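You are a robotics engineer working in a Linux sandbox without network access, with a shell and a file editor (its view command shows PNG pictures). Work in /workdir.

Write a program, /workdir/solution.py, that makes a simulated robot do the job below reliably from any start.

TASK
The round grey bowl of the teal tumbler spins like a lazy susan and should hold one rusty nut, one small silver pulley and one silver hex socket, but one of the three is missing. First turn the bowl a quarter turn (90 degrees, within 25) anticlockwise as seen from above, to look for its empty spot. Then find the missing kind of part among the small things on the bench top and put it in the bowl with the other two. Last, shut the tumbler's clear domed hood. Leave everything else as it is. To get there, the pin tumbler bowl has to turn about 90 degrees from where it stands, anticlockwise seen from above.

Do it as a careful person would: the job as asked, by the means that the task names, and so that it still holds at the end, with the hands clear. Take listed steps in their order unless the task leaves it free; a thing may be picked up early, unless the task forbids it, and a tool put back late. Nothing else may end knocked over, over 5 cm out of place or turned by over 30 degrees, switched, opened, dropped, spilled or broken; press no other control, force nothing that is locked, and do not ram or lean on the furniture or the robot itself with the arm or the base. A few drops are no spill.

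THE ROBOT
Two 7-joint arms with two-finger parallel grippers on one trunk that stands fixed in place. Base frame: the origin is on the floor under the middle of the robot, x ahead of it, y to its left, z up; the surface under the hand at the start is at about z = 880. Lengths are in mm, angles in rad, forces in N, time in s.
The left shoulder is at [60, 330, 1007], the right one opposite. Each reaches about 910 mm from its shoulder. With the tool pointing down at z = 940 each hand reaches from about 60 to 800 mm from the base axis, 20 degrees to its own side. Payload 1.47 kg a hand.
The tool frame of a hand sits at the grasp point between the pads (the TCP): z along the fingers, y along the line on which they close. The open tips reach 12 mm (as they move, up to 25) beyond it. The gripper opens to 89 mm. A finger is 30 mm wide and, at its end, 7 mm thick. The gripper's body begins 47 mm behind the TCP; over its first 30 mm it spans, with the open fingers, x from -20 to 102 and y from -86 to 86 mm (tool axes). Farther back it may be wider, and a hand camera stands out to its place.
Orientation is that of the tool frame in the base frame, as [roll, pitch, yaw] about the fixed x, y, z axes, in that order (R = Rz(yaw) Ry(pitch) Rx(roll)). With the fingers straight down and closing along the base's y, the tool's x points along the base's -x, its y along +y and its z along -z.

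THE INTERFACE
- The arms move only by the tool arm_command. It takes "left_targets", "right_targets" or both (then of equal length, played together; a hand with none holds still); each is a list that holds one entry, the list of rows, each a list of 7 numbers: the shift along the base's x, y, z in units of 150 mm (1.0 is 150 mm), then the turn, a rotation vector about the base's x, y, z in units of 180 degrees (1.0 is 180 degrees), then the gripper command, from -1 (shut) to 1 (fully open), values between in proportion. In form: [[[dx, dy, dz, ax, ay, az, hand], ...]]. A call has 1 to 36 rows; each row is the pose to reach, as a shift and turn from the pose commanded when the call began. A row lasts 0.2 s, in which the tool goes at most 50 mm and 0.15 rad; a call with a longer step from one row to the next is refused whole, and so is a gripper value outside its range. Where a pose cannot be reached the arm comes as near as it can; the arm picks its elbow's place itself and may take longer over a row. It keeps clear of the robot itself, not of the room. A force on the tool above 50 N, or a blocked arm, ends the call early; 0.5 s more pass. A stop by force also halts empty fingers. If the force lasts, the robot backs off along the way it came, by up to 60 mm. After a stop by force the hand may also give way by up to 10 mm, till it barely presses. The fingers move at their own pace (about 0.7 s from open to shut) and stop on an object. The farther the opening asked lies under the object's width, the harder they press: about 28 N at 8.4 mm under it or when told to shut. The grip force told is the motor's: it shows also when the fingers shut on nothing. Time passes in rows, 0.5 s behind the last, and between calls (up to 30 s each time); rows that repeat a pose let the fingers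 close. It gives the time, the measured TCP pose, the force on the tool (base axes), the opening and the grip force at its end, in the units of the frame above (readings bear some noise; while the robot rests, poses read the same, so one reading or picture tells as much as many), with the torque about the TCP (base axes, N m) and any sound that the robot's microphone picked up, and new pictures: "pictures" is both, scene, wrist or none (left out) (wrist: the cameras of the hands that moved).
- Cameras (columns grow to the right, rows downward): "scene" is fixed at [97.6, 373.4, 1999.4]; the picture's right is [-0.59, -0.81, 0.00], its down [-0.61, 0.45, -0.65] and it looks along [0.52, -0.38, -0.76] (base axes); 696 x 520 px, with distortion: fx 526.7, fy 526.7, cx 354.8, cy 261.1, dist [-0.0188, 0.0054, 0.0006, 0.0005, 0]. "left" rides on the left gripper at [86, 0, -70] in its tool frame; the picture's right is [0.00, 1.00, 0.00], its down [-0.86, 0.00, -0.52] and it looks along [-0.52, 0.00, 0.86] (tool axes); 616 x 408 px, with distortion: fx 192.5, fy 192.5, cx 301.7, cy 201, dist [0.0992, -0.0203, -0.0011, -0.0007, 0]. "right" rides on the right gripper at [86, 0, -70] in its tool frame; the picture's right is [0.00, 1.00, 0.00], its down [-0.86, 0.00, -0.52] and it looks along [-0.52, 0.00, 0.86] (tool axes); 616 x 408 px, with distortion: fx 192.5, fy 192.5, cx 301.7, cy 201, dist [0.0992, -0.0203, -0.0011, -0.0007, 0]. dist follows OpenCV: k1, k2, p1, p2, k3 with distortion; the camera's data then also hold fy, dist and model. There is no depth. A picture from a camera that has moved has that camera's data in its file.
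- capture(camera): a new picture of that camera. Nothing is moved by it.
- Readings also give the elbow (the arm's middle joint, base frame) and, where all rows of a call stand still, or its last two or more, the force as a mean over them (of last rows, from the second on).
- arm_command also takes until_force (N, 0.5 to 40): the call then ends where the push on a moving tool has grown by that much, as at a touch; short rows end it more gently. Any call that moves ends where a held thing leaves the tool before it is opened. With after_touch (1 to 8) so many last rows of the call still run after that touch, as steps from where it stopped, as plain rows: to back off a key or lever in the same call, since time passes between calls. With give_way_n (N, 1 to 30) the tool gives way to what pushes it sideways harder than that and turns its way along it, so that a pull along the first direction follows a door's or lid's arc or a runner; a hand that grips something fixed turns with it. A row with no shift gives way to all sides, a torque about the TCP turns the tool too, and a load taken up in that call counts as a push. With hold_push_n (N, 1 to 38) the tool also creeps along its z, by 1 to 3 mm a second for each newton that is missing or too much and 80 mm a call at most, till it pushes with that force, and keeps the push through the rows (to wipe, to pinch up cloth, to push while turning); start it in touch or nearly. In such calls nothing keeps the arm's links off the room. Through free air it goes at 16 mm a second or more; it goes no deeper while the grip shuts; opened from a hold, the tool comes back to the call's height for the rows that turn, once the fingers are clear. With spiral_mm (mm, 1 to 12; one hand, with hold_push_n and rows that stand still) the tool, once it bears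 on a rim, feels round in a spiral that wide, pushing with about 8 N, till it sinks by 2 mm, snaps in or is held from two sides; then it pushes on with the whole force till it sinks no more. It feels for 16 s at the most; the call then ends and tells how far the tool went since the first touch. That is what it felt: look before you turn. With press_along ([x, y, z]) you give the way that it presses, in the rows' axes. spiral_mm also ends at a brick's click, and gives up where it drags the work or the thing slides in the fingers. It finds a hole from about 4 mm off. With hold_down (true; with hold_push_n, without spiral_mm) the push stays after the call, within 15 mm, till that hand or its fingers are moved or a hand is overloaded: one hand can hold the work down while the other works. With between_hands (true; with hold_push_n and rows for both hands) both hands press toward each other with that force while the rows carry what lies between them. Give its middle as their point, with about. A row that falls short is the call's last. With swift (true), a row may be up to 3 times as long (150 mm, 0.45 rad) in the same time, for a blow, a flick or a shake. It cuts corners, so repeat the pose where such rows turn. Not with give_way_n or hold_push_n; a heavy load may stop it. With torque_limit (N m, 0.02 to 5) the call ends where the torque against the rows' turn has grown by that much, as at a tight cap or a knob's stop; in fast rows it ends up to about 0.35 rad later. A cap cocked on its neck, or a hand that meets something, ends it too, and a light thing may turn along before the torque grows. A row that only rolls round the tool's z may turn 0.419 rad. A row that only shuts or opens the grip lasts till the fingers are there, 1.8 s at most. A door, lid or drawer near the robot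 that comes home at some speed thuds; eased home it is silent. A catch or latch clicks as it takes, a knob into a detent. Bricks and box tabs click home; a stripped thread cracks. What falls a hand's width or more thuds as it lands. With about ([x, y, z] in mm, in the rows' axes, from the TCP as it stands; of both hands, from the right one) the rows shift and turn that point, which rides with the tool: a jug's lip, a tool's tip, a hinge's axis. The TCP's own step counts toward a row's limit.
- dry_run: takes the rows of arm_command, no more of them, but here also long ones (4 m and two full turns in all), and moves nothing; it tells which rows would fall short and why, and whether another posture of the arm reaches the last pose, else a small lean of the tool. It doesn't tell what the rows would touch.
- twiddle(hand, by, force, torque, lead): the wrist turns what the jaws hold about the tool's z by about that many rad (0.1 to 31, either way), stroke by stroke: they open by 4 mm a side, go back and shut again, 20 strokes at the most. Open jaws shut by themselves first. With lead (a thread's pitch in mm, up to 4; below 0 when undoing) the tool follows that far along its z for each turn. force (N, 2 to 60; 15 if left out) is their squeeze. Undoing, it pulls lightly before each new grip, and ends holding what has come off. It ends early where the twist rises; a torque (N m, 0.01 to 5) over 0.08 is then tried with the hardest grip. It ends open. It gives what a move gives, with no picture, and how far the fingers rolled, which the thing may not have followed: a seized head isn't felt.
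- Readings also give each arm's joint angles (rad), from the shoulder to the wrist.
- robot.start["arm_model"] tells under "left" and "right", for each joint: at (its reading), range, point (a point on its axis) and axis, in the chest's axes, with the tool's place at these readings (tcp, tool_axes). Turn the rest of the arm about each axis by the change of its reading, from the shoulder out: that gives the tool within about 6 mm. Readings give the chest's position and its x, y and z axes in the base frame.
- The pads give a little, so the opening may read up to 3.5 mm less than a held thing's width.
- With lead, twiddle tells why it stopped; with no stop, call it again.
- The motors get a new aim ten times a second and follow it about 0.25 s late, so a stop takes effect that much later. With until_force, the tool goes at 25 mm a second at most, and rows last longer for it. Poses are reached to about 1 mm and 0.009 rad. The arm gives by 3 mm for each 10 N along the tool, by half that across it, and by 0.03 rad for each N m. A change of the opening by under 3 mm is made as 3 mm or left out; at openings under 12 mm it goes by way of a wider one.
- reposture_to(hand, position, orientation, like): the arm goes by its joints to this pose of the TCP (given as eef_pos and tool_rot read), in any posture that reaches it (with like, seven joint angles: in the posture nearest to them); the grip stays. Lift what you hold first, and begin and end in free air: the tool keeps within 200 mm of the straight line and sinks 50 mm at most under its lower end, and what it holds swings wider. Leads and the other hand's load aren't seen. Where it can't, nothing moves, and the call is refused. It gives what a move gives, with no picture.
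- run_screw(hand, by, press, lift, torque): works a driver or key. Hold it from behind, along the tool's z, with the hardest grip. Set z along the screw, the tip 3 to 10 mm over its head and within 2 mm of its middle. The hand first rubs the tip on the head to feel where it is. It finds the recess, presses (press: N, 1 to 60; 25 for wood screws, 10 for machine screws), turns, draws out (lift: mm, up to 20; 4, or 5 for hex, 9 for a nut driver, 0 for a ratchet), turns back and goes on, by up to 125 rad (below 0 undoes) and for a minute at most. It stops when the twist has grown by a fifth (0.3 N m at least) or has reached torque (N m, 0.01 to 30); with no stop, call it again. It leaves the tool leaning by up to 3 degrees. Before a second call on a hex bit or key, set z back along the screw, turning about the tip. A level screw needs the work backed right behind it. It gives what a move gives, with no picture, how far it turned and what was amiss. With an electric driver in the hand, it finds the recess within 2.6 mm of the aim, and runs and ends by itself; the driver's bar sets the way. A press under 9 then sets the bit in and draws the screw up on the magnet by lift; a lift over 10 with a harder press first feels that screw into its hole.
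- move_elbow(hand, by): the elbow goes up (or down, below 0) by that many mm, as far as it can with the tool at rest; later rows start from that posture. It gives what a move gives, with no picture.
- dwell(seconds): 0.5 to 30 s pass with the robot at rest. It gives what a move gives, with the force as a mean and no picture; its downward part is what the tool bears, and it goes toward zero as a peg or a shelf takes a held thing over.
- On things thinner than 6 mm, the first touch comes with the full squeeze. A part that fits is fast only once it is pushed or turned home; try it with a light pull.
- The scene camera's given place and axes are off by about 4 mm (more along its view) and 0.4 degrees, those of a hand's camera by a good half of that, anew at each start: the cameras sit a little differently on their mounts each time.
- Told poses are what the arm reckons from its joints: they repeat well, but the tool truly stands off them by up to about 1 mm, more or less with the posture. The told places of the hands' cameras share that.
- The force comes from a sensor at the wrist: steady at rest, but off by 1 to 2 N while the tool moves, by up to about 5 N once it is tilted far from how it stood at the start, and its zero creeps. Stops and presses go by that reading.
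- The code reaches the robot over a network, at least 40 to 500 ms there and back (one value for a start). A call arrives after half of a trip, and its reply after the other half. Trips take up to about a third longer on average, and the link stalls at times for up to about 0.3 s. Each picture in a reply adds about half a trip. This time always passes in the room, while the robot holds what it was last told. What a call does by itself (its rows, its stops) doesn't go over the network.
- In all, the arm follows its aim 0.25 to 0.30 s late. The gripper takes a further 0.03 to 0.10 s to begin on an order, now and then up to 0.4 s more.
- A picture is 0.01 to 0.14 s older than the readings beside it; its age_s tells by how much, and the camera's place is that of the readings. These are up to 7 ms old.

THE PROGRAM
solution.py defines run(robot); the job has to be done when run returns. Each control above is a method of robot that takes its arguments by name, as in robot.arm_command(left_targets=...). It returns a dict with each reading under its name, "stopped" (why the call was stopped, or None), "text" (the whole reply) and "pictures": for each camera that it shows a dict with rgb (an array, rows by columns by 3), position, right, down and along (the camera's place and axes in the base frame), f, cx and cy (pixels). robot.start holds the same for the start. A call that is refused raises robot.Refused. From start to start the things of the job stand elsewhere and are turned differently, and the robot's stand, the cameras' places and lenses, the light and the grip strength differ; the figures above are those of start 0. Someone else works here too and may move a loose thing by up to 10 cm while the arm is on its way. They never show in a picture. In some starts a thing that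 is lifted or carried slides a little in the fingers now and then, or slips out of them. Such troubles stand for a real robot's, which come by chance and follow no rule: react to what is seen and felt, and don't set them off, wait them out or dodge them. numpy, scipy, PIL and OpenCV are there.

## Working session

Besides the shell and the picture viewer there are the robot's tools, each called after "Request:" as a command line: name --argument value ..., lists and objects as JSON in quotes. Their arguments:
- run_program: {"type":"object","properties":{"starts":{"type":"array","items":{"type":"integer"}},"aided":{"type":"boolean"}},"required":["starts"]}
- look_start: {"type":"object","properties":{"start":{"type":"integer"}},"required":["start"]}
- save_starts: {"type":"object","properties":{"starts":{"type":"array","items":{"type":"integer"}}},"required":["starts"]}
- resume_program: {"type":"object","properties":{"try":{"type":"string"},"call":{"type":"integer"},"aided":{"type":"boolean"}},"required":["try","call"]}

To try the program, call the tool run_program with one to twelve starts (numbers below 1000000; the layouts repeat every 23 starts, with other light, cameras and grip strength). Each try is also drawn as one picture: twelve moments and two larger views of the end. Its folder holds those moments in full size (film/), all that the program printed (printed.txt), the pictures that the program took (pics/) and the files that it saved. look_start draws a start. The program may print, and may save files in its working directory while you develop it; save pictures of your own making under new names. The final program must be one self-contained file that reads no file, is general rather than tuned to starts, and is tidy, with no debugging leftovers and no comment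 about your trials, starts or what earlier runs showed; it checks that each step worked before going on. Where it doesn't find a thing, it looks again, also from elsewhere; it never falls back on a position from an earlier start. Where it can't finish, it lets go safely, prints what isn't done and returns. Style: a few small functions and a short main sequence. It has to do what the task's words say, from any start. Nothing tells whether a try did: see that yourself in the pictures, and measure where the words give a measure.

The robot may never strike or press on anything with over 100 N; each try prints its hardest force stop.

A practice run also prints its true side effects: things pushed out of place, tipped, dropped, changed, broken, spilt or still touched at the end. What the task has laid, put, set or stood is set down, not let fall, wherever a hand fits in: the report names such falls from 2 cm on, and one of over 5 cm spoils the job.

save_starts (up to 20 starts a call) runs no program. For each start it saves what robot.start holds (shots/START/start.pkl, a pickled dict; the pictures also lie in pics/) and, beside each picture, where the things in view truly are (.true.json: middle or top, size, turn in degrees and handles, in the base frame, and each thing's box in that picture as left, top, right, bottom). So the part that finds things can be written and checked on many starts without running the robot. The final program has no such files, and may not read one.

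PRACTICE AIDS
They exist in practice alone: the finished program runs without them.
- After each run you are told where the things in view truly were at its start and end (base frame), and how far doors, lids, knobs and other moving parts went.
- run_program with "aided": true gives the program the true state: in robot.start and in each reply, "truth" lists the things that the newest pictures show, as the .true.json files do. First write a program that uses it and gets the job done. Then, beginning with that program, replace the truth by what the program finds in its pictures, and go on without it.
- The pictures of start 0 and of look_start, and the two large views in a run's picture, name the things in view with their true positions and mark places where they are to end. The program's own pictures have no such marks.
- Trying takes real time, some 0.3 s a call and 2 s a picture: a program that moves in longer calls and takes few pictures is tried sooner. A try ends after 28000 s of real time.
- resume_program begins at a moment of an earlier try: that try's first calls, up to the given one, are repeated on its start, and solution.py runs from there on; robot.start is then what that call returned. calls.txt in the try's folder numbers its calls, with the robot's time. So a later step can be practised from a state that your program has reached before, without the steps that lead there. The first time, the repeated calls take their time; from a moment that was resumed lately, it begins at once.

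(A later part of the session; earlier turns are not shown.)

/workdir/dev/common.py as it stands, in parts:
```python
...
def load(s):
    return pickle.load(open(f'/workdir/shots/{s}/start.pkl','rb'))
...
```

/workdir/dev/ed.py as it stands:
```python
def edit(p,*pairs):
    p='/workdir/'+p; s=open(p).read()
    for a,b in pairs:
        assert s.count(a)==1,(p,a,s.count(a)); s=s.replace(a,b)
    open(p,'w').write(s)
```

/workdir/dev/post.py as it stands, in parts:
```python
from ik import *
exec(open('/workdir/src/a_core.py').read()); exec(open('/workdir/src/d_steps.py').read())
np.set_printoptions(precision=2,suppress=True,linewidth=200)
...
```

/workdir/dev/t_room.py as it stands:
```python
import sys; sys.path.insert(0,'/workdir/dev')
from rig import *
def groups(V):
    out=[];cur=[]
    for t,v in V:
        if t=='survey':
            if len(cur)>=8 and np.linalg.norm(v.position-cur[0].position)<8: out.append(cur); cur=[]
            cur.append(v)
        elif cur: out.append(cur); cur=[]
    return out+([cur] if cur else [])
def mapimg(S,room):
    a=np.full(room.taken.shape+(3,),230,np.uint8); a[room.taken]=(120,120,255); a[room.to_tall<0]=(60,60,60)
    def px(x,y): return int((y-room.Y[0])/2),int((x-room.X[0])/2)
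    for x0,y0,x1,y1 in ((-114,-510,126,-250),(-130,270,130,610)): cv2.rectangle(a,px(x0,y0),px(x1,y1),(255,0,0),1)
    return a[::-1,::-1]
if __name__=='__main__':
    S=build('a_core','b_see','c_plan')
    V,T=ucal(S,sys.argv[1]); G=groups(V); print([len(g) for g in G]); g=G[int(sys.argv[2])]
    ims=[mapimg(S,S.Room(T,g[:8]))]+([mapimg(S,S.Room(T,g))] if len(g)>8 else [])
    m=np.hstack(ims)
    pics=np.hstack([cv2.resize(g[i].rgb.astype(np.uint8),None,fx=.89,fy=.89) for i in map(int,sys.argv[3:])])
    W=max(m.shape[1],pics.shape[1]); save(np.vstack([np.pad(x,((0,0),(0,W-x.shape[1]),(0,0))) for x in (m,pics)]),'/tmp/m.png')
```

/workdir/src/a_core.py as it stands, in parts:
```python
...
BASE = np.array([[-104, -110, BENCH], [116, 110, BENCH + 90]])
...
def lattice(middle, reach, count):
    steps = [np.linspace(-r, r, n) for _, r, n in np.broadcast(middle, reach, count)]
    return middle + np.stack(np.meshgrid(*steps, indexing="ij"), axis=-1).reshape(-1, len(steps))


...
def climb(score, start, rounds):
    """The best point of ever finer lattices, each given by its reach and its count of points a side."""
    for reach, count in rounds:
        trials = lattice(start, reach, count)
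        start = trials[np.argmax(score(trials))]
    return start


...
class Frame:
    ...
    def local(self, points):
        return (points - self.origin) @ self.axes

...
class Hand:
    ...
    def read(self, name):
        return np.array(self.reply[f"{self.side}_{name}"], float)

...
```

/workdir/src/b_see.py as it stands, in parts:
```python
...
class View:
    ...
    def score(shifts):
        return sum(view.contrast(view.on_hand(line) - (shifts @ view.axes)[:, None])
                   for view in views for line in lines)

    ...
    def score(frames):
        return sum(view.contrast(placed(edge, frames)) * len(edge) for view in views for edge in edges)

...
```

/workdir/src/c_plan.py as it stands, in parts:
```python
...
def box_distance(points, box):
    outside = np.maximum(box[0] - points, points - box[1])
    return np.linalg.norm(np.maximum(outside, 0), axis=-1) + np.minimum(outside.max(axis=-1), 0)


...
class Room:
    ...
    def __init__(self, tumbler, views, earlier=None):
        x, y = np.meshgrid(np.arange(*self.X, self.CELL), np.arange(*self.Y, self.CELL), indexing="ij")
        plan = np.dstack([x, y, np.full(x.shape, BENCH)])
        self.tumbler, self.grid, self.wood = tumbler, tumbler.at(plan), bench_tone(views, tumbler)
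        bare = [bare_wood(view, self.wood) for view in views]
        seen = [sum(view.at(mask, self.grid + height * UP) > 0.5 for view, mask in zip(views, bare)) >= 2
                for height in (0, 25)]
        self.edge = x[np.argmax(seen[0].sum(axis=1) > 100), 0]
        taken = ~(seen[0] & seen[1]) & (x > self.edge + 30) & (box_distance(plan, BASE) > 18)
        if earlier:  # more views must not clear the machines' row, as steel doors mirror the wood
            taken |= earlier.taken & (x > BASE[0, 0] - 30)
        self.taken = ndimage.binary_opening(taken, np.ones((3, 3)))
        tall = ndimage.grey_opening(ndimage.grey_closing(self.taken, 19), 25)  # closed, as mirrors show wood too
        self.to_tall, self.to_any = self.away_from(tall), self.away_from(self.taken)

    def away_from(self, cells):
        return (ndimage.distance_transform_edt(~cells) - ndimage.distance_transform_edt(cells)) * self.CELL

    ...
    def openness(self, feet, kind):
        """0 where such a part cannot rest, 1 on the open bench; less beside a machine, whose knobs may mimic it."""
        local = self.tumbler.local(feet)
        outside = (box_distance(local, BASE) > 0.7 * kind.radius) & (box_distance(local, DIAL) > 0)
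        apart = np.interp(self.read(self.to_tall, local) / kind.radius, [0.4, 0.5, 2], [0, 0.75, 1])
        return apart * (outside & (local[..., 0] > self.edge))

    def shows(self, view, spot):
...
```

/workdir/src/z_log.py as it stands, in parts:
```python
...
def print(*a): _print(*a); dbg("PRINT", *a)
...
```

```bash
cd /workdir && cat src/d_steps.py; cat src/z_log.py
```

```text
# ---------------------------------------------------------------- turning the bowl

def get_ready(robot, hand):
    """Move the idle hand out of the way, and turn the working one's camera to the far side."""
    idle = Hand(robot, "right")
    idle.move((idle.pos + [-100, -250, 60], idle.rot))
    hand.move((hand.pos, turn("z", 90) * hand.rot), (hand.pos, tool_axes(0, 0)))


def find_tumbler(hand):
    """Look round for the tumbler, and calibrate the camera over the bench in front of it."""
    for heading, tilt in ((0, 55), (-35, 55), (35, 55), (0, 70)):
        rough = spot_tumbler(hand.look_from((LOOKOUT, tool_axes(heading, tilt))))
        if rough:
            views = [hand.look_from(rough.pose(place)) for place in (BOWL_VIEWS[0], HOME)]
            hand.camera_shift = camera_error(views)
            dbg("rough", rough.origin, rough.yaw, "shift", hand.camera_shift)
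            return rough
    raise Failure("the tumbler is nowhere to be seen")


def look_in_bowl(hand, tumbler):
    """Measure the tumbler's frame anew, and the likeliest place in its bowl for each kind of part."""
    hand.opening = OPEN
    TAG[0] = "bowl"
    views = [hand.look_from(tumbler.pose(place)) for place in BOWL_VIEWS]
    hand.move(tumbler.pose(HOME))
    tumbler = fit_tumbler(views, tumbler)
    wood, floor = bench_tone(views, tumbler), tumbler.at([0, 0, FLOOR])
    parts = {kind: locate(views, wood, kind, floor, 55) for kind in KINDS}
    dbg("bowl", tumbler.origin[:2], float(tumbler.yaw), *[f"{p.score:.2f} {tumbler.local(p.foot)[:2].round()}" for p in parts.values()])
    return Bowl(tumbler, parts, views[-1])


def read_bowl(hand, tumbler):
    """Look in the bowl till two of its parts show clearly."""
    for _ in range(3):
        bowl = look_in_bowl(hand, tumbler)
        if all(bowl.parts[kind].score > 0.3 for kind in contents(bowl)):
            return bowl
        tumbler = bowl.tumbler
    raise Failure("the two parts in the bowl cannot be made out")


def rim_pose(tumbler, angle, back=0):
    """Jaws astride the bowl's leaning wall at that angle, or drawn back from there."""
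    spin = turn("z", angle)
    rot = turn("z", tumbler.yaw) * spin * turn("y", 10) * tool_axes(90, 0)
    return tumbler.at(spin.apply([RIM_RADIUS - 2, 0, RIM - 4])) + rot.apply([0, 0, -back]), rot


def stroke_rim(hand, tumbler, by):
    """Pinch the near side of the rim and carry it round the bowl's axis."""
    angles, home = 172 + np.linspace(-by / 2, by / 2, 16), tumbler.pose(HOME)[0]
    above = rim_pose(tumbler, angles[0], back=70)
    hand.opening = 30
    hand.move((home, above[1]), above)
    if hand.move(rim_pose(tumbler, angles[0]), step=5, until_force=5) and hand.grip(0) > 1:
        dbg("rim", hand.read("grip_width"), hand.read("wrist_force"))
        hand.move(*[rim_pose(tumbler, angle) for angle in angles[1:]], until_force=20)
        dbg("rim end", hand.read("grip_width"), hand.read("wrist_force"))
    hand.grip(30)
    hand.move(hand.backed(70), (home, hand.rot))


def turn_bowl(hand, tumbler):
    """Turn the bowl till its parts stand a quarter turn on from where they were."""
    first = bowl = read_bowl(hand, tumbler)
    for _ in range(6):
        left = 90 - bowl_turn(first, bowl)
        dbg("left", left)
        if abs(left) < 8:
            return bowl
        stroke_rim(hand, bowl.tumbler, left / np.ceil(abs(left) / 50))
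        bowl = read_bowl(hand, bowl.tumbler)
    raise Failure("the bowl does not follow the hand")


# ---------------------------------------------------------------- adding the missing part

def search_bench(hand, tumbler, kind):
    """Map the bench and find such a part on it, first round the tumbler and then farther off."""
    hand.opening, views, room = 0, [], None
    for places, least in ((NEAR_VIEWS, 0.55), (FAR_VIEWS, 0.5)):
        hand.unwind(tumbler.pose(PERCH))
        TAG[0] = "survey"
        views += [hand.look_from(pose) for pose in map(tumbler.pose, places) if hand.reaches(pose)]
        hand.move(tumbler.pose(BOWL_VIEWS[0]))
        room = Room(tumbler, views, room)
        part = likeliest_part(views, room, kind)
        TAG[0] = "other"
        if part and part.score > least:
            room.forget(part)
            return room, part
    raise Failure(f"no {kind.name} is to be seen on the bench")


def way_home(hand, room, start, rot):
    """Poses that keep low till in front of the tumbler, and rise there."""
    home = room.tumbler.pose(HOME)[0]
    return route(hand, room, start, np.append(home[:2], start[2]), rot) + [(home, rot)]


def go_home(hand, room):
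    start, rot = hand.raised(max(BENCH + 80 - hand.pos[2], 0))
    hand.move(*way_home(hand, room, start, rot))


def come_from_home(hand, room, plan):
    home, *way = way_home(hand, room, plan.above, plan.rot)[::-1]
    hand.move(home)
    hand.feel_way(*way)


def reach(hand, room, plan):
    if plan.margin < -4:
        raise Failure("there is no room for the hand at the part")
    hand.opening = plan.opening
    come_from_home(hand, room, plan)
    hand.feel_way((plan.pos + 30 * UP, plan.rot), (plan.pos, plan.rot), force=5)


def rake(hand, room, part, plan):
    reach(hand, room, plan)
    hand.feel_way((plan.pos + rake_stroke(room, part), plan.rot))


def pick(hand, room, part, grasp):
    reach(hand, room, grasp)
    hand.grip(0)
    dbg("width", hand.read("grip_width"), hand.read("wrist_force"))
    if not (hand.holds() and hand.move((grasp.above, hand.rot), until_force=10)):
        hand.grip(grasp.opening)
        raise Failure(f"the {part.kind.name} did not come with the hand")


def lower(hand, place):
    """Sink towards the place till what is held touches down, let go of it and rise again."""
    try:
        hand.move((place.pos + 15 * UP, hand.rot), step=5, until_force=4)
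        if hand.pos[2] > place.pos[2] + 25:
            raise Failure("something is in the way of the part")
        hand.move((place.pos - 15 * UP, hand.rot), step=2, until_force=3)
        dbg("touched down at", hand.pos - place.pos, hand.read("wrist_force"), hand.read("grip_width"))
        hand.grip(min(place.opening, hand.read("grip_width") + 14))
    finally:
        hand.move(hand.raised(15), (place.above, hand.rot), step=10)


def put_on_bench(hand, room, part):
    tilt = np.degrees(np.arccos(hand.rot.apply([0, 0, 1]) @ -UP))
    place = plan_grasp(hand, room, part, room.open_spot(), [tilt], held_width=hand.read("grip_width"))
    hand.feel_way(*route(hand, room, hand.pos, place.above, hand.rot), (place.above, place.rot))
    lower(hand, place)


def put_in_bowl(hand, room, part, spot):
    place = plan_grasp(hand, room, part, spot, [UPRIGHT], RIM - FLOOR + 22, hand.read("grip_width"))
    go_home(hand, room)
    come_from_home(hand, room, place)
    lower(hand, place)


@contextmanager
def attempt(hand, room):
    """Steps that can be tried again if they go wrong; the hand goes home after them either way."""
    try:
        yield
    except Failure as trouble:
        print("Trying again:", trouble)
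    for _ in range(3):  # one slip can end more than one move
        with suppress(Slip):
            return go_home(hand, room)
    raise Failure("the hand cannot get clear")


def bring(hand, room, part, spot):
    """Take the part to that spot in the bowl, or first out onto the open bench if it is hard to get at."""
    plan = grasp = plan_grasp(hand, room, part, part.foot, range(UPRIGHT, 61, 5))
    if grasp.margin < 2:
        plan = max(grasp, plan_rake(hand, room, part), key=lambda each: each.margin)
    with attempt(hand, room):
        if plan is not grasp:
            rake(hand, room, part, plan)
        elif grasp.tilt > UPRIGHT:
            pick(hand, room, part, grasp)
            put_on_bench(hand, room, part)
        else:
            pick(hand, room, part, grasp)
            put_in_bowl(hand, room, part, spot)
    if hand.holds():
        with attempt(hand, room):
            put_on_bench(hand, room, part)
    if hand.holds():
        raise Failure(f"the {part.kind.name} cannot be set down")


def add_missing_part(hand, bowl):
    """Bring the kind that the bowl lacks, as often as it takes till the bowl shows it."""
    present = contents(bowl)
    kind, = set(KINDS) - set(present)
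    for _ in range(16):
        room, part = search_bench(hand, bowl.tumbler, kind)
        bring(hand, room, part, empty_spot(bowl, present))
        before, bowl = bowl, look_in_bowl(hand, bowl.tumbler)
        if has_gained(before, bowl):
            return bowl
    raise Failure(f"the {kind.name} could not be brought to the bowl")


# ---------------------------------------------------------------- shutting the hood

def look_at_hood(hand, tumbler):
    """The hood's angle, from a low view and a high one."""
    hand.opening = OPEN
    for side in (-100, 100, 0):
        TAG[0] = "hood"
        low = hand.look_from(tumbler.pose((-250, side, 220, 0, 60)))
        hand.unwind(tumbler.pose(PERCH))
        TAG[0] = "hood2"
        angle = hood_angle([low, hand.look_from(tumbler.pose(PERCH))], tumbler)
        if angle is not None:
            return angle
    raise Failure("the hood's handle cannot be made out")


def handle_pose(tumbler, angle, taken_at, back=0):
    """Jaws round the ends of the hood's handle, having turned with it since the angle taken_at."""
    rot = tool_axes(tumbler.yaw, np.interp(taken_at, [37, 73, 110], [38, 55, 95]) + taken_at - angle)
    return tumbler.at(HINGE + turn("y", angle).apply(HANDLE - [4, 0, 1])) + rot.apply([0, 0, -8 - back]), rot


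def stroke_hood(hand, tumbler, start):
    """Swing the hood by its handle for a part of its way; tell whether it was felt to come home."""
    end, home = start - start / (start // 42 + 1), False
    hand.move(handle_pose(tumbler, start, start, back=60))
    if hand.move(handle_pose(tumbler, start, start), step=5, until_force=8):
        hand.grip(HANDLE_WIDTH - 4)
    dbg("tab", hand.read("grip_width"), hand.read("wrist_force"), hand.read("joint angles"))
    if hand.holds():
        slow = min(start, 6)
        hand.move(*[handle_pose(tumbler, angle, start) for angle in np.linspace(start, max(end, slow), 16)])
        dbg("swung", hand.read("grip_width"), hand.read("wrist_force"), hand.read("joint angles"))
        if end < slow or slow == 0:
            last = [handle_pose(tumbler, angle, start) for angle in np.linspace(slow, -4, 24)]
            home = not hand.move(*last, until_force=8)
            dbg("home", home, hand.pos - handle_pose(tumbler, 0, start)[0], hand.read("wrist_force"))
    hand.grip(OPEN)
    hand.move(hand.backed(80))
    return home


def shut_hood(hand, tumbler):
    """Bring the hood down stroke by stroke, till it is both felt and seen to be shut."""
    angle = look_at_hood(hand, tumbler)
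    for _ in range(9):
        home = stroke_hood(hand, tumbler, angle)
        angle = look_at_hood(hand, tumbler)
        if home and angle < 3:
            return
    raise Failure("the hood does not shut")


# ---------------------------------------------------------------- the job

def let_go(hand):
    """Rest whatever is held on what is under it, open the fingers and draw back."""
    with suppress(Failure, hand.robot.Refused):
        if hand.holds():
            hand.move(hand.raised(BENCH - hand.pos[2]), step=5, until_force=4)
    with suppress(Failure, hand.robot.Refused):
        hand.grip(hand.read("grip_width") + 15)
        hand.move(hand.backed(60), until_force=10)


def run(robot):
    hand = Hand(robot, "left")
    to_do = ["turning the bowl", "adding the missing part", "shutting the hood"]
    try:
        get_ready(robot, hand)
        bowl = turn_bowl(hand, find_tumbler(hand))
        to_do.pop(0)
        bowl = add_missing_part(hand, bowl)
        to_do.pop(0)
        shut_hood(hand, bowl.tumbler)
    except (Failure, robot.Refused) as trouble:
        let_go(hand)
        print(f"Not done: {', '.join(to_do)} ({trouble})")


# ---- dev harness
import pickle, traceback
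TAG = ["other"]
NOTES = []
def dbg(*a): NOTES.append(" ".join(str(np.round(x, 1)) if isinstance(x, (float, np.ndarray)) else str(tuple(round(float(v), 1) for v in x)) if isinstance(x, tuple) else str(x) for x in a))
_print = print
def print(*a): _print(*a); dbg("PRINT", *a)
if "STATE" not in globals(): STATE = {}
class Spy:
    def __init__(self, robot):
        self.robot, self.start, self.Refused, self.log = robot, robot.start, robot.Refused, []
        self.note("start", {}, robot.start)
    def note(self, name, kw, r):
        for t in r.get("truth", []) or []: STATE[t["name"]] = t
        e = {k: v for k, v in r.items() if k not in ("text", "pictures")}
        e.update(call=name, tag=TAG[0], opts={k: v for k, v in kw.items() if "targets" not in k}, state=dict(STATE), pictures=r.get("pictures"))
        heard = [l for l in r["text"].split("\n") if "heard" in l]
        if heard: dbg("   [", len(self.log), heard, "]")
        if r.get("stopped"): dbg("   [", len(self.log), "stopped:", r["stopped"][:60], r.get("left_wrist_force"), "]")
        self.log.append(e)
    def __getattr__(self, name):
        def call(**kw):
            r = getattr(self.robot, name)(**kw); self.note(name, kw, r); return r
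        return call
real_run = run
def run(robot):
    np.set_printoptions(precision=1, suppress=True, linewidth=200)
    spy = Spy(robot)
    try: real_run(spy)
    except Exception: print("CRASH " + traceback.format_exc()[-150:]); dbg(traceback.format_exc())
    for e in spy.log:
        for p in (e["pictures"] or {}).values(): p.pop("rgb", None)
    pickle.dump(spy.log, open("log.pkl", "wb"))
    open("notes.txt", "w").write("\n".join(NOTES) + "\n")
```

```bash
cd /workdir && cp -r src old/src_ctx6a && cat dev/t_all2.py && cat dev/t_far.py && cat dev/ed.py && ls runs && cat /tmp/a.py 2>/dev/null | head -40
```

```text
import sys; sys.path.insert(0,'/workdir/dev')
from t_room import *
from multiprocessing import Pool
S=build('a_core','b_see','c_plan'); cv2.setNumThreads(1)
def job(run):
    V,T=ucal(S,run); G=groups(V); out=[]
    S.dbg=lambda *a: out.append(f'{run[4:]} {n} '+' | '.join(a[1:]))
    G=G[:6] if run[:3]=='013' else G[:1]
    for g in G:
        n=len(g); S.likeliest_part(g,S.Room(T,g),S.KINDS[2])
    return out
if __name__=='__main__':
    runs=sorted(r for r in os.listdir('runs') if r[:3] in sys.argv[1:] or r in sys.argv[1:])
    for o in Pool(2).imap(job,runs): print('\n'.join(o))
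import sys; sys.path.insert(0,'/workdir/dev')
from t_room import *
from multiprocessing import Pool
S=build('a_core','b_see','c_plan'); cv2.setNumThreads(1)
def job(a):
    run,ks=a
    V,T=ucal(S,run); G=groups(V); out=[]
    S.dbg=lambda *a: out.append(f'{run[4:]} {k} {n} '+' | '.join(a[1:]))
    for k in ks:
        if k<len(G):
            g=G[k]; n=len(g); S.likeliest_part(g,S.Room(T,g),S.KINDS[2])
    return out
if __name__=='__main__':
    for o in Pool(2).imap(job,[('014_start27',[1,2,6]),('014_start25',[1,2,3]),('014_start43',[1,2,3]),('013_start25',[4,5])]): print('\n'.join(o))
def edit(p,*pairs):
    p='/workdir/'+p; s=open(p).read()
    for a,b in pairs:
        assert s.count(a)==1,(p,a,s.count(a)); s=s.replace(a,b)
    open(p,'w').write(s)
003_start2
004_start2
005_start20
006_start20
007_start20
007_start3
008_start0
008_start20
008_start3
009_start28
009_start31
009_start32
009_start34
009_start38
009_start43
009_start45
010_start24
010_start27
010_start34
010_start43
011_start100
011_start112
012_start104
012_start107
012_start108
012_start111
012_start114
012_start115
012_start120
012_start135
013_start24
013_start25
013_start31
013_start34
014_start25
014_start27
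014_start32
014_start43
015_start32
016_start100
016_start107
016_start112
017_start230
017_start235
017_start237
017_start242
017_start250
017_start252
018_start250
019_start23
019_start30
019_start35
019_start46
020_start35
import pickle,numpy as np
np.set_printoptions(precision=2,suppress=True,linewidth=200)
C=pickle.load(open('/tmp/cands.pkl','rb'))
best={}
for c in C:
    k=(c['run'],c['k'],c['n']); 
    if k not in best or c['score']>best[k]['score']: best[k]=c
for c in C:
    t=c['true'] if c['true'] is not None else best[(c['run'],c['k'],c['n'])]['l']
    c['ok']=np.linalg.norm((t-c['l'])[:2])<12; c['near']=np.linalg.norm((t-c['l'])[:2])<45
    p=np.sort(np.r_[c['per'][c['shows']],np.zeros(5)])[::-1]; c['p']=p
    c['f']=dict(top3=p[:3].mean(),top4=p[:4].mean(),top5=p[:5].mean(),third=p[2],fourth=p[min(3,len(p)-1)],nbare=(c['bare']>0.5).sum())
def show(c): print(c['run'][1:],c['k'],c['n'],c['l'][:2].round(),c['lying'],'%.2f op %.2f any %.0f tall %.0f'%(c['score'],c['open'],c['to_any'],c['to_tall']),c['p'][:7],'bare',c['f']['nbare'])
T=[c for c in C if c['ok']]; F=[c for c in C if not c['near'] and c['open']>0]
print(len(T),len(F))
seen=set()
for c in sorted(T,key=lambda c:c['f']['top5']):
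    k=(c['run'],tuple((c['l'][:2]/10).round()))
    if k not in seen and len(seen)<14: seen.add(k); show(c)
print(); seen={}
for c in sorted(F,key=lambda c:-c['score']*c['open']):
    k=tuple((c['l'][:2]/40).round()); seen[k]=seen.get(k,0)+1
    if seen[k]<=2 and len(seen)<10: show(c)
for f in ('top3','top4','top5','third','fourth'):
    print(f,np.sort([c['f'][f]*c['open'] for c in T])[[0,3,6,10,15]],np.sort([c['f'][f]*c['open'] for c in F])[[-1,-4,-10,-30]])
print('any T',np.percentile([c['to_any'] for c in T],[50,90,97,100]))
print('coupler')
K=[c for c in F if abs(c['l'][0]+110)<15 and abs(c['l'][1]-170)<12]
for c in sorted(K,key=lambda c:-c['score'])[:8]: show(c)
```

```bash
cd /workdir && python - <<'E'
import sys; sys.path.insert(0,'dev')
from ed import edit
edit('src/c_plan.py',
('''        taken = ~(seen[0] & seen[1]) & (x > self.edge + 30) & (box_distance(plan, BASE) > 18)
''','''        covered = ~(seen[0] & seen[1])
        taken = covered & (x > self.edge + 30) & (box_distance(plan, BASE) > 18)
'''),
('''        self.to_tall, self.to_any = self.away_from(tall), self.away_from(self.taken)
''','''        self.to_tall, self.to_any = self.away_from(tall), self.away_from(self.taken)
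        self.to_covered = self.away_from(ndimage.binary_opening(covered, np.ones((3, 3))))
'''),
('''        """0 where such a part cannot rest, 1 on the open bench; less beside a machine, whose knobs may mimic it."""
''','''        """0 where such a part cannot rest, 1 on the open bench; less where a knob or a mirror image may mimic it."""
'''),
('''        return apart * (outside & (local[..., 0] > self.edge))
''','''        solid = np.interp(self.read(self.to_covered, local), [8, 14], [1, 0.8])
        return apart * solid * (outside & (local[..., 0] > self.edge) & (local[..., 0] < BASE[1, 0]))
'''))
edit('src/a_core.py',
('''        trials = lattice(start, reach, count)
        start = trials[np.argmax(score(trials))]
''','''        points = lattice(start, reach, count)
        start = points[np.argmax(score(points))]
'''))
E
time timeout 570 python dev/t_all2.py 011 012 017
```

```text
start100 8 0.90 [-291. -329.] None | 0.37 [-107.  171.] None | 0.34 [-132.  345.] 80
start112 8 0.61 [  80. -185.] None | 0.34 [-114.  166.] 80 | 0.32 [-93. 258.] 0
start104 8 0.87 [-108. -200.] None | 0.38 [-114.  168.] 80 | 0.33 [-93. 260.] 0
start107 8 0.93 [ -70. -189.] None | 0.93 [ -70. -189.] None | 0.37 [-114.  167.] 80
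start108 8 0.95 [-108. -183.] None | 0.95 [-108. -183.] None | 0.95 [-108. -183.] None
start111 8 0.95 [-276. -371.] None | 0.37 [-91. 255.] 0 | 0.36 [-130.  346.] 80
start114 8 0.92 [ -88. -210.] None | 0.33 [-114.  167.] 80 | 0.32 [-101.  262.] 170
start115 8 0.89 [ -31. -157.] None | 0.38 [-115.  168.] 80 | 0.36 [-104.  261.] 160
start120 8 0.96 [  -2. -166.] None | 0.36 [-93. 256.] 0 | 0.34 [-115.  165.] 80
start135 8 0.57 [  78. -186.] None | 0.39 [-95. 258.] 0 | 0.39 [-108.  170.] None
start230 9 0.90 [ -30. -160.] None | 0.36 [-115.  167.] 80 | 0.35 [-133.  329.] 80
start235 9 0.94 [  -1. -167.] None | 0.39 [-93. 254.] 0 | 0.38 [-108.  170.] None
start237 9 0.97 [-182.  -91.] None | 0.44 [-106.  171.] None | 0.39 [-95. 258.] 0
start242 9 0.74 [-108. -200.] None | 0.40 [-94. 256.] 0 | 0.40 [-108.  170.] None
start250 9 0.69 [  79. -185.] None | 0.42 [-114.  170.] 70 | 0.39 [-101.  258.] 170
start252 9 0.92 [ -88. -209.] None | 0.35 [-90. 258.] 0 | 0.35 [-113.  167.] 80
real	1m9.681s
user	2m11.865s
sys	0m5.103s
```

```bash
cd /workdir && time timeout 570 python dev/t_far.py; awk 'length>120{print FILENAME": "FNR": "length}' src/a_core.py src/b_see.py src/c_plan.py src/d_steps.py
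```

```text
start27 1 17 0.55 [-309. -250.] 0 | 0.45 [-108.  171.] None | 0.45 [-108.  171.] None
start27 2 17 0.55 [-309. -250.] 0 | 0.46 [-108.  170.] None | 0.45 [-211.  796.] 100
start27 6 17 0.54 [-309. -249.] 0 | 0.47 [-107.  170.] None | 0.47 [-107.  170.] None
start25 1 9 0.79 [-162.  185.] 0 | 0.39 [-101.  261.] 170 | 0.35 [-114.  168.] 80
start25 2 9 0.72 [-210.  -83.] 150 | 0.37 [-102.  261.] 170 | 0.37 [-102.  261.] 170
start25 3 9 0.79 [-243.  -12.] 0 | 0.37 [-101.  261.] 170 | 0.36 [-114.  167.] 80
start43 1 9 0.95 [-211.  -88.] None | 0.37 [-93. 254.] 0 | 0.35 [-131.  345.] 80
start43 2 9 0.97 [-235. -155.] None | 0.36 [-131.  345.] 80 | 0.35 [-114.  165.] 80
start43 3 17 0.76 [-179.  583.] 60 | 0.40 [-212.  797.] 100 | 0.39 [-130.  335.] 80
start25 4 16 0.58 [-299.  167.] 0 | 0.40 [-209.  800.] 100 | 0.38 [-129.  467.] 80
start25 5 16 0.56 [-300.  167.] 0 | 0.41 [-211.  797.] 90 | 0.38 [-129.  467.] 80
src/b_see.py: 255: 139
src/c_plan.py: 165: 155
src/d_steps.py: 33: 136
real	1m17.263s
user	2m10.057s
sys	0m2.382s
```

```bash
cd /workdir && cat dev/e_drop.py && cat src/a_core.py src/b_see.py src/c_plan.py src/d_steps.py dev/e_drop.py src/z_log.py > solution.py && python -m py_compile solution.py && echo ok; for r in runs/019_* runs/020_*; do echo == $r; grep -E "PRINT|CRASH" $r/notes.txt | head -20; done
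```

```text
SOCKN = "sixteen millimeter hex socket"
def drop(hand, room, part, spot=None):
    w = hand.read("grip_width")
    for _ in range(60):
        x, y = RNG.uniform(-105, 0), RNG.choice([RNG.uniform(-235, -205), RNG.uniform(-150, -122)])
        plan = plan_grasp(hand, room, part, room.tumbler.at([x, y, BENCH + 40]), [RNG.choice([20, 35, 50])], 15, w + 8)
        if plan.margin > 3: break
    dbg("DROP", np.array([x, y]))
    go_home(hand, room); come_from_home(hand, room, plan); hand.feel_way((plan.pos, plan.rot))
    hand.grip(w + 12); hand.move((plan.above + 10 * UP, plan.rot), step=10)
    DONE.append(1)
put_in_bowl = put_on_bench = drop
DONE = []
def run(robot):
    global RNG
    hand = Hand(robot, "left")
    get_ready(robot, hand)
    bowl = read_bowl(hand, find_tumbler(hand)); tumbler = bowl.tumbler; kind = KINDS[2]
    RNG = np.random.default_rng(int(robot.start["pictures"]["left"]["rgb"].sum())); last = 0; n = 0
    for k in range(16):
        try: room, part = search_bench(hand, tumbler, kind)
        except Failure as trouble:
            print("LOST", trouble, tumbler.local(np.array(STATE[SOCKN]["centre"]))); return
        t = STATE[SOCKN]; dbg("TRUE", tumbler.local(np.array(t["centre"])), t.get("yaw"))
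        bring(hand, room, part, None)
        n = n + 1 if len(DONE) == last else 0; last = len(DONE)
        if n >= 4: print("STUCK"); return
ok
== runs/019_start23
PRINT Trying again: the hand met something on its way
PRINT Trying again: the hand met something on its way
PRINT CRASH "solution.py", line 839, in bring
== runs/019_start30
PRINT Trying again: the hand met something on its way
PRINT Trying again: the hand met something on its way
PRINT Trying again: the hand met something on its way
PRINT STUCK
== runs/019_start35
PRINT Trying again: the hex socket did not come with the hand
PRINT Trying again: stopped in row 2 (left hand): the held thing left the tool; the commanded pose is now the measured one
PRINT CRASH ve
== runs/019_start46
PRINT Trying again: the hex socket did not come with the hand
PRINT Trying again: stopped in row 5 (left hand): the held thing left the tool; the commanded pose is now the measured one
PRINT Trying again: stopped in row 7 (left hand): the held thing left the tool; the commanded pose is now the measured one
PRINT Trying again: stopped in row 36 (left hand): the held thing left the tool; the commanded pose is now the measured one
PRINT Trying again: stopped in row 4 (left hand): the held thing left the tool; the commanded pose is now the measured one
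PRINT Trying again: stopped in row 9 (left hand): the held thing left the tool; the commanded pose is now the measured one
PRINT Trying again: stopped in row 2 (left hand): the held thing left the tool; the commanded pose is now the measured one
PRINT Trying again: the hand met something on its way
PRINT Trying again: stopped in row 1 (left hand): the held thing left the tool; the commanded pose is now the measured one
== runs/020_start35grep: runs/020_start35/notes.txt: No such file or directory
```

Request:
run_program --starts '[35,30]' --aided true

```text
start 35: the program ran to its end; ended at 1405 s after 830 calls; force stops 0; side effects: none; picture: runs/021_start35/film.png
truly, at the start (base frame, mm): pin tumbler bowl middle [664.0, 80.0, 988.0], turned to -0.0 degrees (shut 0.0, open 360.0); sixteen millimeter hex socket middle [554.0, -119.0, 897.0], turned 165.0 degrees; pin tumbler bowl floor top [664.0, 80.0, 976.0], turned -90.0 degrees; pin tumbler hood middle [766.0, 80.0, 1227.0], turned to 110.0 degrees (shut 0.0, open 110.0); powder coat oven door middle [535.0, 520.0, 1068.0], turned to -0.0 degrees (shut 0.0, open 85.0); settled yellow quart paint can middle [425.0, -500.0, 941.0], turned -90.0 degrees; paint shaker lid middle [659.0, -300.0, 1124.0], turned to -0.0 degrees (shut 0.0, open 110.0); powder coat oven timer dial middle [531.0, 398.0, 924.0], turned to 0.0 degrees (shut 0.0, open 120.0); paint shaker timer dial middle [541.0, -382.0, 924.0], turned to 0.0 degrees (shut 0.0, open 120.0); paint shaker start button middle [546.0, -220.0, 905.0], slid to -0.0 (shut 0.0, open 3.0); paint shaker cradle middle [664.0, -300.0, 998.0], slid to -0.0 (shut -30.0, open 30.0); powder coat oven heat dial middle [531.0, 520.0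, 924.0], turned to 0.0 degrees (shut 0.0, open 120.0); lead screw coupler middle [558.0, 250.0, 892.0], turned 90.0 degrees; pin tumbler start button middle [556.0, 140.0, 905.0], slid to -0.0 (shut 0.0, open 3.0); paint shaker middle [670.0, -300.0, 1000.0], turned -90.0 degrees
truly, at the end (base frame, mm): pin tumbler bowl middle [664.0, 80.0, 988.0], turned to 0.0 degrees (shut 0.0, open 360.0); sixteen millimeter hex socket middle [609.0, -64.0, 897.0], turned -130.0 degrees; pin tumbler bowl floor top [664.0, 80.0, 976.0], turned -90.0 degrees; pin tumbler hood middle [766.0, 80.0, 1227.0], turned to 110.0 degrees (shut 0.0, open 110.0); belt pulley middle [634.0, 80.0, 984.0], turned 90.0 degrees; pin tumbler timer dial middle [551.0, 18.0, 924.0], turned to 0.0 degrees (shut 0.0, open 120.0); pin tumbler start button middle [556.0, 140.0, 905.0], slid to -0.0 (shut 0.0, open 3.0); pin tumbler middle [670.0, 80.0, 990.0], turned -90.0 degrees; lead screw coupler middle [558.0, 250.0, 892.0], turned 90.0 degrees; paint shaker start button middle [546.0, -220.0, 905.0], slid to -0.0 (shut 0.0, open 3.0); powder coat oven timer dial middle [531.0, 398.0, 924.0], turned to 0.0 degrees (shut 0.0, open 120.0); settled yellow quart paint can middle [425.0, -500.0, 941.0], turned -90.0 degrees; paint shaker lid middle [659.0, -300.0, 1124.0], turned to -0.0 degrees (shut 0.0, open 110.0); paint shaker cradle middle [664.0, -300.0, 998.0], slid to -0.0 (shut -30.0, open 30.0); powder coat oven door middle [535.0, 520.0, 1068.0], turned to -0.0 degrees (shut 0.0, open 85.0)
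truly, parts that move: pin tumbler bowl turns from 0 (shut) to 360 (open) degrees: -0 at the start, -0 to -0 on the way, 0 at the end; pin tumbler hood turns from 0 (shut) to 110 (open) degrees: 110 at the start, 110 to 110 on the way, 110 at the end; powder coat oven door turns from 0 (shut) to 85 (open) degrees: -0 at the start, -0 to -0 on the way, -0 at the end; paint shaker lid turns from 0 (shut) to 110 (open) degrees: -0 at the start, -0 to -0 on the way, -0 at the end; powder coat oven timer dial turns from 0 (shut) to 120 (open) degrees: 0 at the start, 0 to 0 on the way, 0 at the end; paint shaker timer dial turns from 0 (shut) to 120 (open) degrees: 0 at the start, 0 to 0 on the way, 0 at the end; paint shaker start button slides from 0 (shut) to 3 (open) mm: -0 at the start, -0 to -0 on the way, -0 at the end; paint shaker cradle slides from -30 (shut) to 30 (open) mm: -0 at the start, -0 to -0 on the way, -0 at the end
Trying again: the part slipped out
Trying again: the part slipped out
Trying again: the part slipped out
Trying again: the part slipped out
Trying again: the part slipped out
Trying again: the part slipped out
Trying again: the part slipped out
Trying again: the part slipped out
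Trying again: the part slipped out

start 30: the program ran to its end; ended at 1501 s after 834 calls; force stops 0; side effects: none; picture: runs/021_start30/film.png
truly, at the start (base frame, mm): pin tumbler bowl middle [714.0, 80.0, 988.0], turned to -0.0 degrees (shut 0.0, open 360.0); sixteen millimeter hex socket middle [529.0, -11.0, 897.0], turned 152.0 degrees; pin tumbler bowl floor top [714.0, 80.0, 976.0], turned -90.0 degrees; pin tumbler hood middle [816.0, 80.0, 1227.0], turned to 110.0 degrees (shut 0.0, open 110.0); powder coat oven door middle [585.0, 520.0, 1068.0], turned to -0.0 degrees (shut 0.0, open 85.0); settled yellow quart paint can middle [475.0, -500.0, 941.0], turned -90.0 degrees; paint shaker lid middle [709.0, -300.0, 1124.0], turned to -0.0 degrees (shut 0.0, open 110.0); powder coat oven timer dial middle [581.0, 398.0, 924.0], turned to 0.0 degrees (shut 0.0, open 120.0); paint shaker timer dial middle [591.0, -382.0, 924.0], turned to 0.0 degrees (shut 0.0, open 120.0); paint shaker start button middle [596.0, -220.0, 905.0], slid to -0.0 (shut 0.0, open 3.0); powder coat oven heat dial middle [581.0, 520.0, 924.0], turned to 0.0 degrees (shut 0.0, open 120.0); lead screw coupler middle [608.0, 250.0, 892.0], turned 90.0 degrees
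truly, at the end (base frame, mm): pin tumbler bowl middle [714.0, 80.0, 988.0], turned to 1.4 degrees (shut 0.0, open 360.0); sixteen millimeter hex socket middle [625.0, -130.0, 893.0], turned 28.0 degrees; pin tumbler bowl floor top [714.0, 80.0, 976.0], turned -89.0 degrees; pin tumbler hood middle [816.0, 80.0, 1227.0], turned to 110.0 degrees (shut 0.0, open 110.0); pin tumbler timer dial middle [601.0, 18.0, 924.0], turned to 0.0 degrees (shut 0.0, open 120.0); belt pulley middle [684.0, 79.0, 984.0], turned 91.0 degrees; pin tumbler start button middle [606.0, 140.0, 905.0], slid to -0.0 (shut 0.0, open 3.0); pin tumbler middle [720.0, 80.0, 990.0], turned -90.0 degrees; lead screw coupler middle [608.0, 250.0, 892.0], turned 90.0 degrees; powder coat oven timer dial middle [581.0, 398.0, 924.0], turned to 0.0 degrees (shut 0.0, open 120.0); paint shaker start button middle [596.0, -220.0, 905.0], slid to -0.0 (shut 0.0, open 3.0); paint shaker lid middle [709.0, -300.0, 1124.0], turned to -0.0 degrees (shut 0.0, open 110.0); settled yellow quart paint can middle [475.0, -500.0, 941.0], turned -90.0 degrees; paint shaker cradle middle [714.0, -300.0, 998.0], slid to -0.0 (shut -30.0, open 30.0); powder coat oven door middle [585.0, 520.0, 1068.0], turned to -0.0 degrees (shut 0.0, open 85.0)
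truly, parts that move: pin tumbler bowl turns from 0 (shut) to 360 (open) degrees: -0 at the start, -0 to 2.3 on the way, 1.4 at the end; pin tumbler hood turns from 0 (shut) to 110 (open) degrees: 110 at the start, 110 to 110 on the way, 110 at the end; powder coat oven door turns from 0 (shut) to 85 (open) degrees: -0 at the start, -0 to -0 on the way, -0 at the end; paint shaker lid turns from 0 (shut) to 110 (open) degrees: -0 at the start, -0 to -0 on the way, -0 at the end; powder coat oven timer dial turns from 0 (shut) to 120 (open) degrees: 0 at the start, 0 to 0 on the way, 0 at the end; paint shaker timer dial turns from 0 (shut) to 120 (open) degrees: 0 at the start, 0 to 0 on the way, 0 at the end; paint shaker start button slides from 0 (shut) to 3 (open) mm: -0 at the start, -0 to -0 on the way, -0 at the end; powder coat oven heat dial turns from 0 (shut) to 120 (open) degrees: 0 at the start, 0 to 0 on the way, 0 at the end
Trying again: the hex socket did not come with the hand
Trying again: the arm fell short of its aim
```

```bash
cd /workdir && grep -v -E "^parts|heard" runs/021_start30/notes.txt | cut -c1-170 | head -120; cat dev/show.py
```

```text
rough [700.  86.   0.] 0.0 shift [ 0.2 -1.  -1. ]
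bowl [711.7  80.7] -0.3 0.90 [  2. -26.] 0.86 [-26.  -0.] 0.13 [-45.  17.]
TRUE [-182.1  -92.7  897. ] 152.0
plan [-183.  -91.  916.] -32.0 (10.0, 49.0, 13.0)
width 25.2 [0.1 0.2 0.8]
plan [ -69. -214.  958.] -30.0 (35.0, 39.2, -1.2)
plan [ -87. -208.  956.] -66.0 (50.0, 63.2, 4.3)
DROP [ -79.8 -225.1]
TRUE [ -86.5 -203.2  893. ] -160.0
plan [ -90. -198.  912.] -46.0 (35.0, 55.0, 8.9)
width 25.2 [-0.1  0.2  0.2]
plan [ -95. -215.  952.] -32.0 (35.0, 39.2, -2.3)
plan [ -93. -214.  951.] -68.0 (50.0, 63.2, 6.0)
DROP [ -86.3 -231. ]
TRUE [ -67.4 -214.1  893. ] -176.0
plan [ -76. -204.  912.] -52.0 (40.0, 49.0, 4.1)
width 0.0 [-0.2 -0.1  0.3]
PRINT Trying again: the hex socket did not come with the hand
TRUE [  17.3 -170.6  893. ] -160.0
plan [   7. -175.  912.] 8.0 (30.0, 37.0, -0.1)
rake [  48. -168.  914.] (-15.0, 40.0, 15.0, 7.0, 7.2)
TRUE [ -65.5 -199.1  892. ] -140.0
plan [ -69. -196.  912.] -36.0 (30.0, 49.0, 9.3)
width 24.9 [-0.1  0.1  1.1]
plan [ -42. -134.  951.] 16.0 (50.0, 38.9, -9.1)
plan [ -94. -219.  952.] -18.0 (20.0, 38.9, -9.0)
plan [ -86. -143.  952.] -82.0 (20.0, 50.9, 8.5)
DROP [ -85. -148.]
TRUE [-101.9 -132.3  893. ] 5.0
plan [-103. -136.  910.] 82.0 (10.0, 55.0, 11.4)
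width 24.9 [0.3 0.2 1.1]
plan [ -70. -202.  951.] -52.0 (50.0, 44.9, 7.0)
DROP [ -62.6 -211.3]
TRUE [ -48.3 -229.   893. ] -140.0
plan [ -63. -214.  911.] -54.0 (45.0, 31.0, 0.4)
rake [ -13. -216.  914.] (-30.0, 40.0, -15.0, 0.0, 8.0)
PRINT Trying again: the arm fell short of its aim
TRUE [ -48.3 -229.   893. ] -140.0
plan [ -63. -214.  911.] -54.0 (45.0, 31.0, 0.4)
rake [ -13. -216.  914.] (-30.0, 40.0, -15.0, 0.0, 8.0)
TRUE [-135.2 -248.5  893. ] 47.0
plan [-146. -239.  908.] -40.0 (60.0, 55.0, 14.4)
width 25.2 [0.  0.3 0.5]
plan [-106. -222.  951.] -76.0 (50.0, 63.2, 7.8)
DROP [-103.3 -233.5]
TRUE [-108.4 -223.3  893. ] 13.0
plan [-114. -211.  911.] -60.0 (50.0, 55.0, 10.9)
width 25.5 [-0.3  0.2  0. ]
plan [-106. -156.  951.] 46.0 (50.0, 63.5, 8.8)
DROP [ -98.1 -147.9]
TRUE [ -96.8 -147.2  893. ] 134.0
plan [ -99. -149.  910.] 50.0 (10.0, 55.0, 8.4)
width 25.2 [-0.2 -0.2  0.7]
plan [ -42. -144.  952.] 22.0 (35.0, 39.2, 0.3)
plan [ -51. -134.  952.] 50.0 (20.0, 39.2, -8.9)
plan [ -77. -221.  952.] -38.0 (35.0, 39.2, -11.0)
plan [ -38. -148.  951.] 28.0 (50.0, 39.2, 0.8)
plan [ -39. -217.  952.] -42.0 (35.0, 39.2, -8.6)
plan [ -77. -203.  951.] -56.0 (50.0, 45.2, 7.0)
DROP [ -70.1 -212.1]
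TRUE [ -59.3 -229.   893. ] 33.0
plan [ -73. -212.  911.] -50.0 (45.0, 31.0, 2.4)
width 25.5 [0.1 0.5 0.1]
plan [ -22. -136.  952.] 18.0 (20.0, 39.2, -6.4)
plan [-101. -227.  952.] -10.0 (35.0, 39.2, -12.4)
plan [ -49. -211.  952.] -40.0 (35.0, 39.2, -1.4)
plan [ -42. -225.  952.] -40.0 (35.0, 39.2, -15.2)
plan [ -84. -147.  952.] 18.0 (35.0, 39.2, 4.0)
DROP [ -76.2 -144.7]
TRUE [ -79.8 -146.1  893. ] 111.0
plan [ -91. -150.  910.] 20.0 (55.0, 37.0, 7.0)
width 25.2 [0.4 0.3 0.9]
plan [ -27. -149.  952.] 20.0 (20.0, 39.2, 4.0)
DROP [ -22.  -147.6]
TRUE [ -49.8 -156.   893. ] 108.0
plan [ -62. -157.  908.] 24.0 (60.0, 43.0, 8.7)
width 25.2 [0.5 0.2 0.9]
plan [-106. -150.  951.] 48.0 (50.0, 63.2, 9.1)
DROP [ -98.3 -141.5]
TRUE [ -95.8 -152.2  893. ] -43.0
plan [ -98. -153.  910.] 50.0 (10.0, 49.0, 11.1)
width 25.2 [-0.8  0.3  0.4]
plan [ -30. -222.  952.] -34.0 (20.0, 39.2, -27.0)
plan [ -82. -203.  952.] -24.0 (20.0, 39.2, 1.1)
plan [-100. -214.  952.] -30.0 (35.0, 39.2, -1.4)
plan [ -72. -225.  952.] -38.0 (35.0, 39.2, -14.9)
plan [-117. -219.  952.] -24.0 (35.0, 39.2, -3.2)
plan [ -38. -141.  952.] 36.0 (20.0, 39.2, -2.7)
plan [ -83. -204.  951.] -60.0 (50.0, 45.2, 6.5)
DROP [ -74.1 -220. ]
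TRUE [ -55.4 -221.   893. ] 30.0
plan [ -69. -208.  912.] -54.0 (40.0, 37.0, 5.3)
width 24.9 [-0.3  0.6  0.4]
plan [ -89. -204.  951.] -62.0 (50.0, 44.9, 7.0)
DROP [ -79.9 -220.2]
import pickle, sys, numpy as np
np.set_printoptions(precision=2,suppress=True,linewidth=200)
log=pickle.load(open(f'/workdir/runs/{sys.argv[1]}/log.pkl','rb'))
for i in range(int(sys.argv[2]),min(int(sys.argv[3]),len(log))):
    e=log[i]
    if 'left_eef_pos' in e and e['call']!='capture': print(i,e['call'][:3],e['tag'],e['time_s'],np.round(e['left_eef_pos']),np.array(e['left_tool_rot']),np.array(e['left_joint angles']),np.round(e['left_elbow']),e['left_grip_width'],e['left_wrist_force'],(e['stopped'] or '')[:70])
```

```bash
cd /workdir && python - <<'E'
import pickle,numpy as np
np.set_printoptions(precision=2,suppress=True,linewidth=200)
log=pickle.load(open('runs/021_start30/log.pkl','rb'))
last=None
for i,e in enumerate(log):
    b=e['state'].get('pin tumbler bowl')
    if b:
        v={k:v for k,v in b.items() if k not in('box','boxes','name')}
        a=v.get('joint',v)
        s=str(a)[:200]
        if i==0: print(v)
        key=[(k,round(x,0)) for k,x in v.items() if isinstance(x,float)]
        if key!=last: print(i,e['time_s'] if 'time_s' in e else '',key); last=key
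E
grep -n -E "^\s*(1[6-9][0-9]|2[0-9][0-9]|3[0-2][0-9])\b" runs/021_start30/calls.txt | head -3
```

```text
{'centre': [714.0, 80.0, 988.0], 'moves': 'turns', 'axis': [0.0, 0.0, 1.0], 'pivot': [714.0, 80.0, 970.0], 'now': -0.0, 'shut_open': [0.0, 360.0]}
0 0.0 [('now', -0.0)]
364 634.9 [('now', 1.0)]
365 639.5 [('now', 0.0)]
408 708.6 [('now', 2.0)]
409 714.1 [('now', 1.0)]
160:160 245.2 s arm_command
161:161 246.3 s dwell
162:162 246.4 s capture
```

```bash
cd /workdir && python dev/show.py 021_start30 350 367 | cut -c1-210; echo; python dev/show.py 021_start30 398 411 | cut -c1-210; grep -n "fell short" runs/021_start30/notes.txt
```

```text
350 dwe survey 591.2 [ 500.  -79. 1130.] [ 3.14 -0.87 -0.01] [ 0.8   0.03  0.15  1.82 -0.9   0.91  1.37] [  97.  282. 1298.] 0.0 [0.3, 0.0, 0.7] 
353 arm survey 593.2 [ 511.  -98. 1200.] [-3.14 -0.79 -0.01] [ 0.8   0.14  0.17  1.48 -0.73  1.12  1.15] [ 118.  257. 1290.] 0.0 [0.3, 0.0, 0.7] 
354 dwe survey 594.3 [ 510.  -98. 1200.] [-3.14 -0.79 -0.01] [ 0.8   0.14  0.17  1.48 -0.73  1.12  1.15] [ 118.  257. 1290.] 0.0 [0.2, 0.3, 0.8] 
357 arm survey 595.7 [ 591.  -98. 1200.] [-3.14 -0.79 -0.01] [ 0.79  0.34  0.06  1.23 -0.66  1.08  1.  ] [ 160.  223. 1266.] 0.0 [0.5, 0.1, 1.2] 
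358 dwe survey 596.8 [ 591.  -98. 1200.] [-3.14 -0.79 -0.01] [ 0.79  0.34  0.06  1.23 -0.66  1.08  1.  ] [ 160.  224. 1266.] 0.0 [0.4, 0.2, 0.5] 
360 arm survey 599.4 [ 512.   81. 1180.] [-3.14 -1.05 -0.01] [ 0.67 -0.39 -0.01  2.22 -1.04  0.65  1.3 ] [  10.  370. 1298.] 0.0 [0.4, 0.1, 0.9] 
361 arm other 612.7 [ 511.   82. 1100.] [ 2.81 -0.67 -0.31] [ 1.32 -0.48 -0.79  2.3  -0.2   0.48  0.17] [  71.  440. 1283.] 0.0 [0.0, 0.2, 0.6] 
362 arm other 623.3 [547. -10. 977.] [ 2.81 -0.67 -0.31] [ 2.55 -0.21 -1.94  2.26  0.05  0.08  0.05] [ 153.  333. 1290.] 0.0 [0.0, 0.6, 0.4] 
363 arm other 632.7 [ 697. -136.  953.] [ 2.81 -0.67 -0.31] [ 3.06 -1.1  -1.99  1.28 -1.22  0.64  0.73] [ 334.  304. 1120.] 0.0 [0.2, 0.4, 0.4] 
364 arm other 634.9 [ 697. -137.  924.] [ 2.8  -0.68 -0.31] [ 3.07 -1.14 -2.03  1.29 -1.27  0.57  0.77] [ 338.  303. 1109.] 0.0 [0.1, 0.2, 0.4] 
365 arm other 639.5 [ 511.   82. 1100.] [ 2.81 -0.67 -0.32] [ 1.81 -0.91 -1.08  2.23 -0.97  0.78  0.69] [ 157.  529. 1206.] 0.0 [0.2, 0.3, 0.2] 
366 arm other 641.6 [ 452.   82. 1320.] [-3.14 -1.31 -0.01] [ 1.38 -0.61 -0.3   2.1  -1.42  1.15  1.38] [  51.  456. 1276.] 0.0 [0.9, 0.3, 0.9] 

398 dwe survey 668.1 [ 510.  -98. 1200.] [-3.14 -0.79 -0.01] [ 0.81  0.14  0.16  1.48 -0.73  1.12  1.15] [ 117.  257. 1290.] 0.0 [0.1, 0.1, 0.6] 
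401 arm survey 669.6 [ 591.  -98. 1200.] [-3.14 -0.79 -0.01] [ 0.74  0.34  0.13  1.22 -0.69  1.1   1.02] [ 164.  225. 1265.] 0.0 [0.6, 0.3, 0.4] 
402 dwe survey 670.7 [ 591.  -98. 1200.] [-3.14 -0.79 -0.01] [ 0.75  0.34  0.13  1.22 -0.69  1.1   1.02] [ 164.  225. 1266.] 0.0 [0.0, 0.0, 0.4] 
404 arm survey 673.3 [ 512.   81. 1180.] [ 3.14 -1.05 -0.01] [ 0.68 -0.39 -0.02  2.22 -1.05  0.66  1.29] [  11.  371. 1298.] 0.0 [0.4, 0.4, 0.4] 
405 arm other 686.5 [ 512.   81. 1101.] [ 2.8  -0.67 -0.32] [ 1.31 -0.48 -0.79  2.29 -0.18  0.49  0.15] [  70.  437. 1284.] 0.0 [0.1, 0.3, 0.0] 
406 arm other 697.1 [547. -10. 977.] [ 2.81 -0.67 -0.32] [ 2.55 -0.21 -1.94  2.26  0.04  0.09  0.05] [ 153.  334. 1290.] 0.0 [0.2, 0.2, -0.1] 
407 arm other 706.4 [ 697. -135.  953.] [ 2.81 -0.67 -0.32] [ 3.06 -1.1  -1.99  1.28 -1.22  0.64  0.72] [ 334.  304. 1120.] 0.0 [-0.2, 0.3, 0.1] 
408 arm other 708.6 [ 695. -138.  923.] [ 2.8  -0.68 -0.32] [ 3.06 -1.16 -2.    1.29 -1.3   0.59  0.77] [ 340.  305. 1105.] 0.0 [0.0, 0.3, 0.1] 
409 arm other 714.1 [ 576. -134.  914.] [ 2.81 -0.67 -0.32] [ 2.91 -0.9  -2.01  1.76 -1.5   0.48  1.22] [ 308.  340. 1172.] 0.0 [-0.1, 0.3, 0.1] 
410 arm other 718.8 [ 512.   82. 1099.] [ 2.81 -0.67 -0.32] [ 1.8  -0.89 -1.08  2.23 -0.95  0.76  0.68] [ 154.  526. 1210.] 0.0 [0.1, 0.4, -0.2] 
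44:PRINT Trying again: the arm fell short of its aim
```

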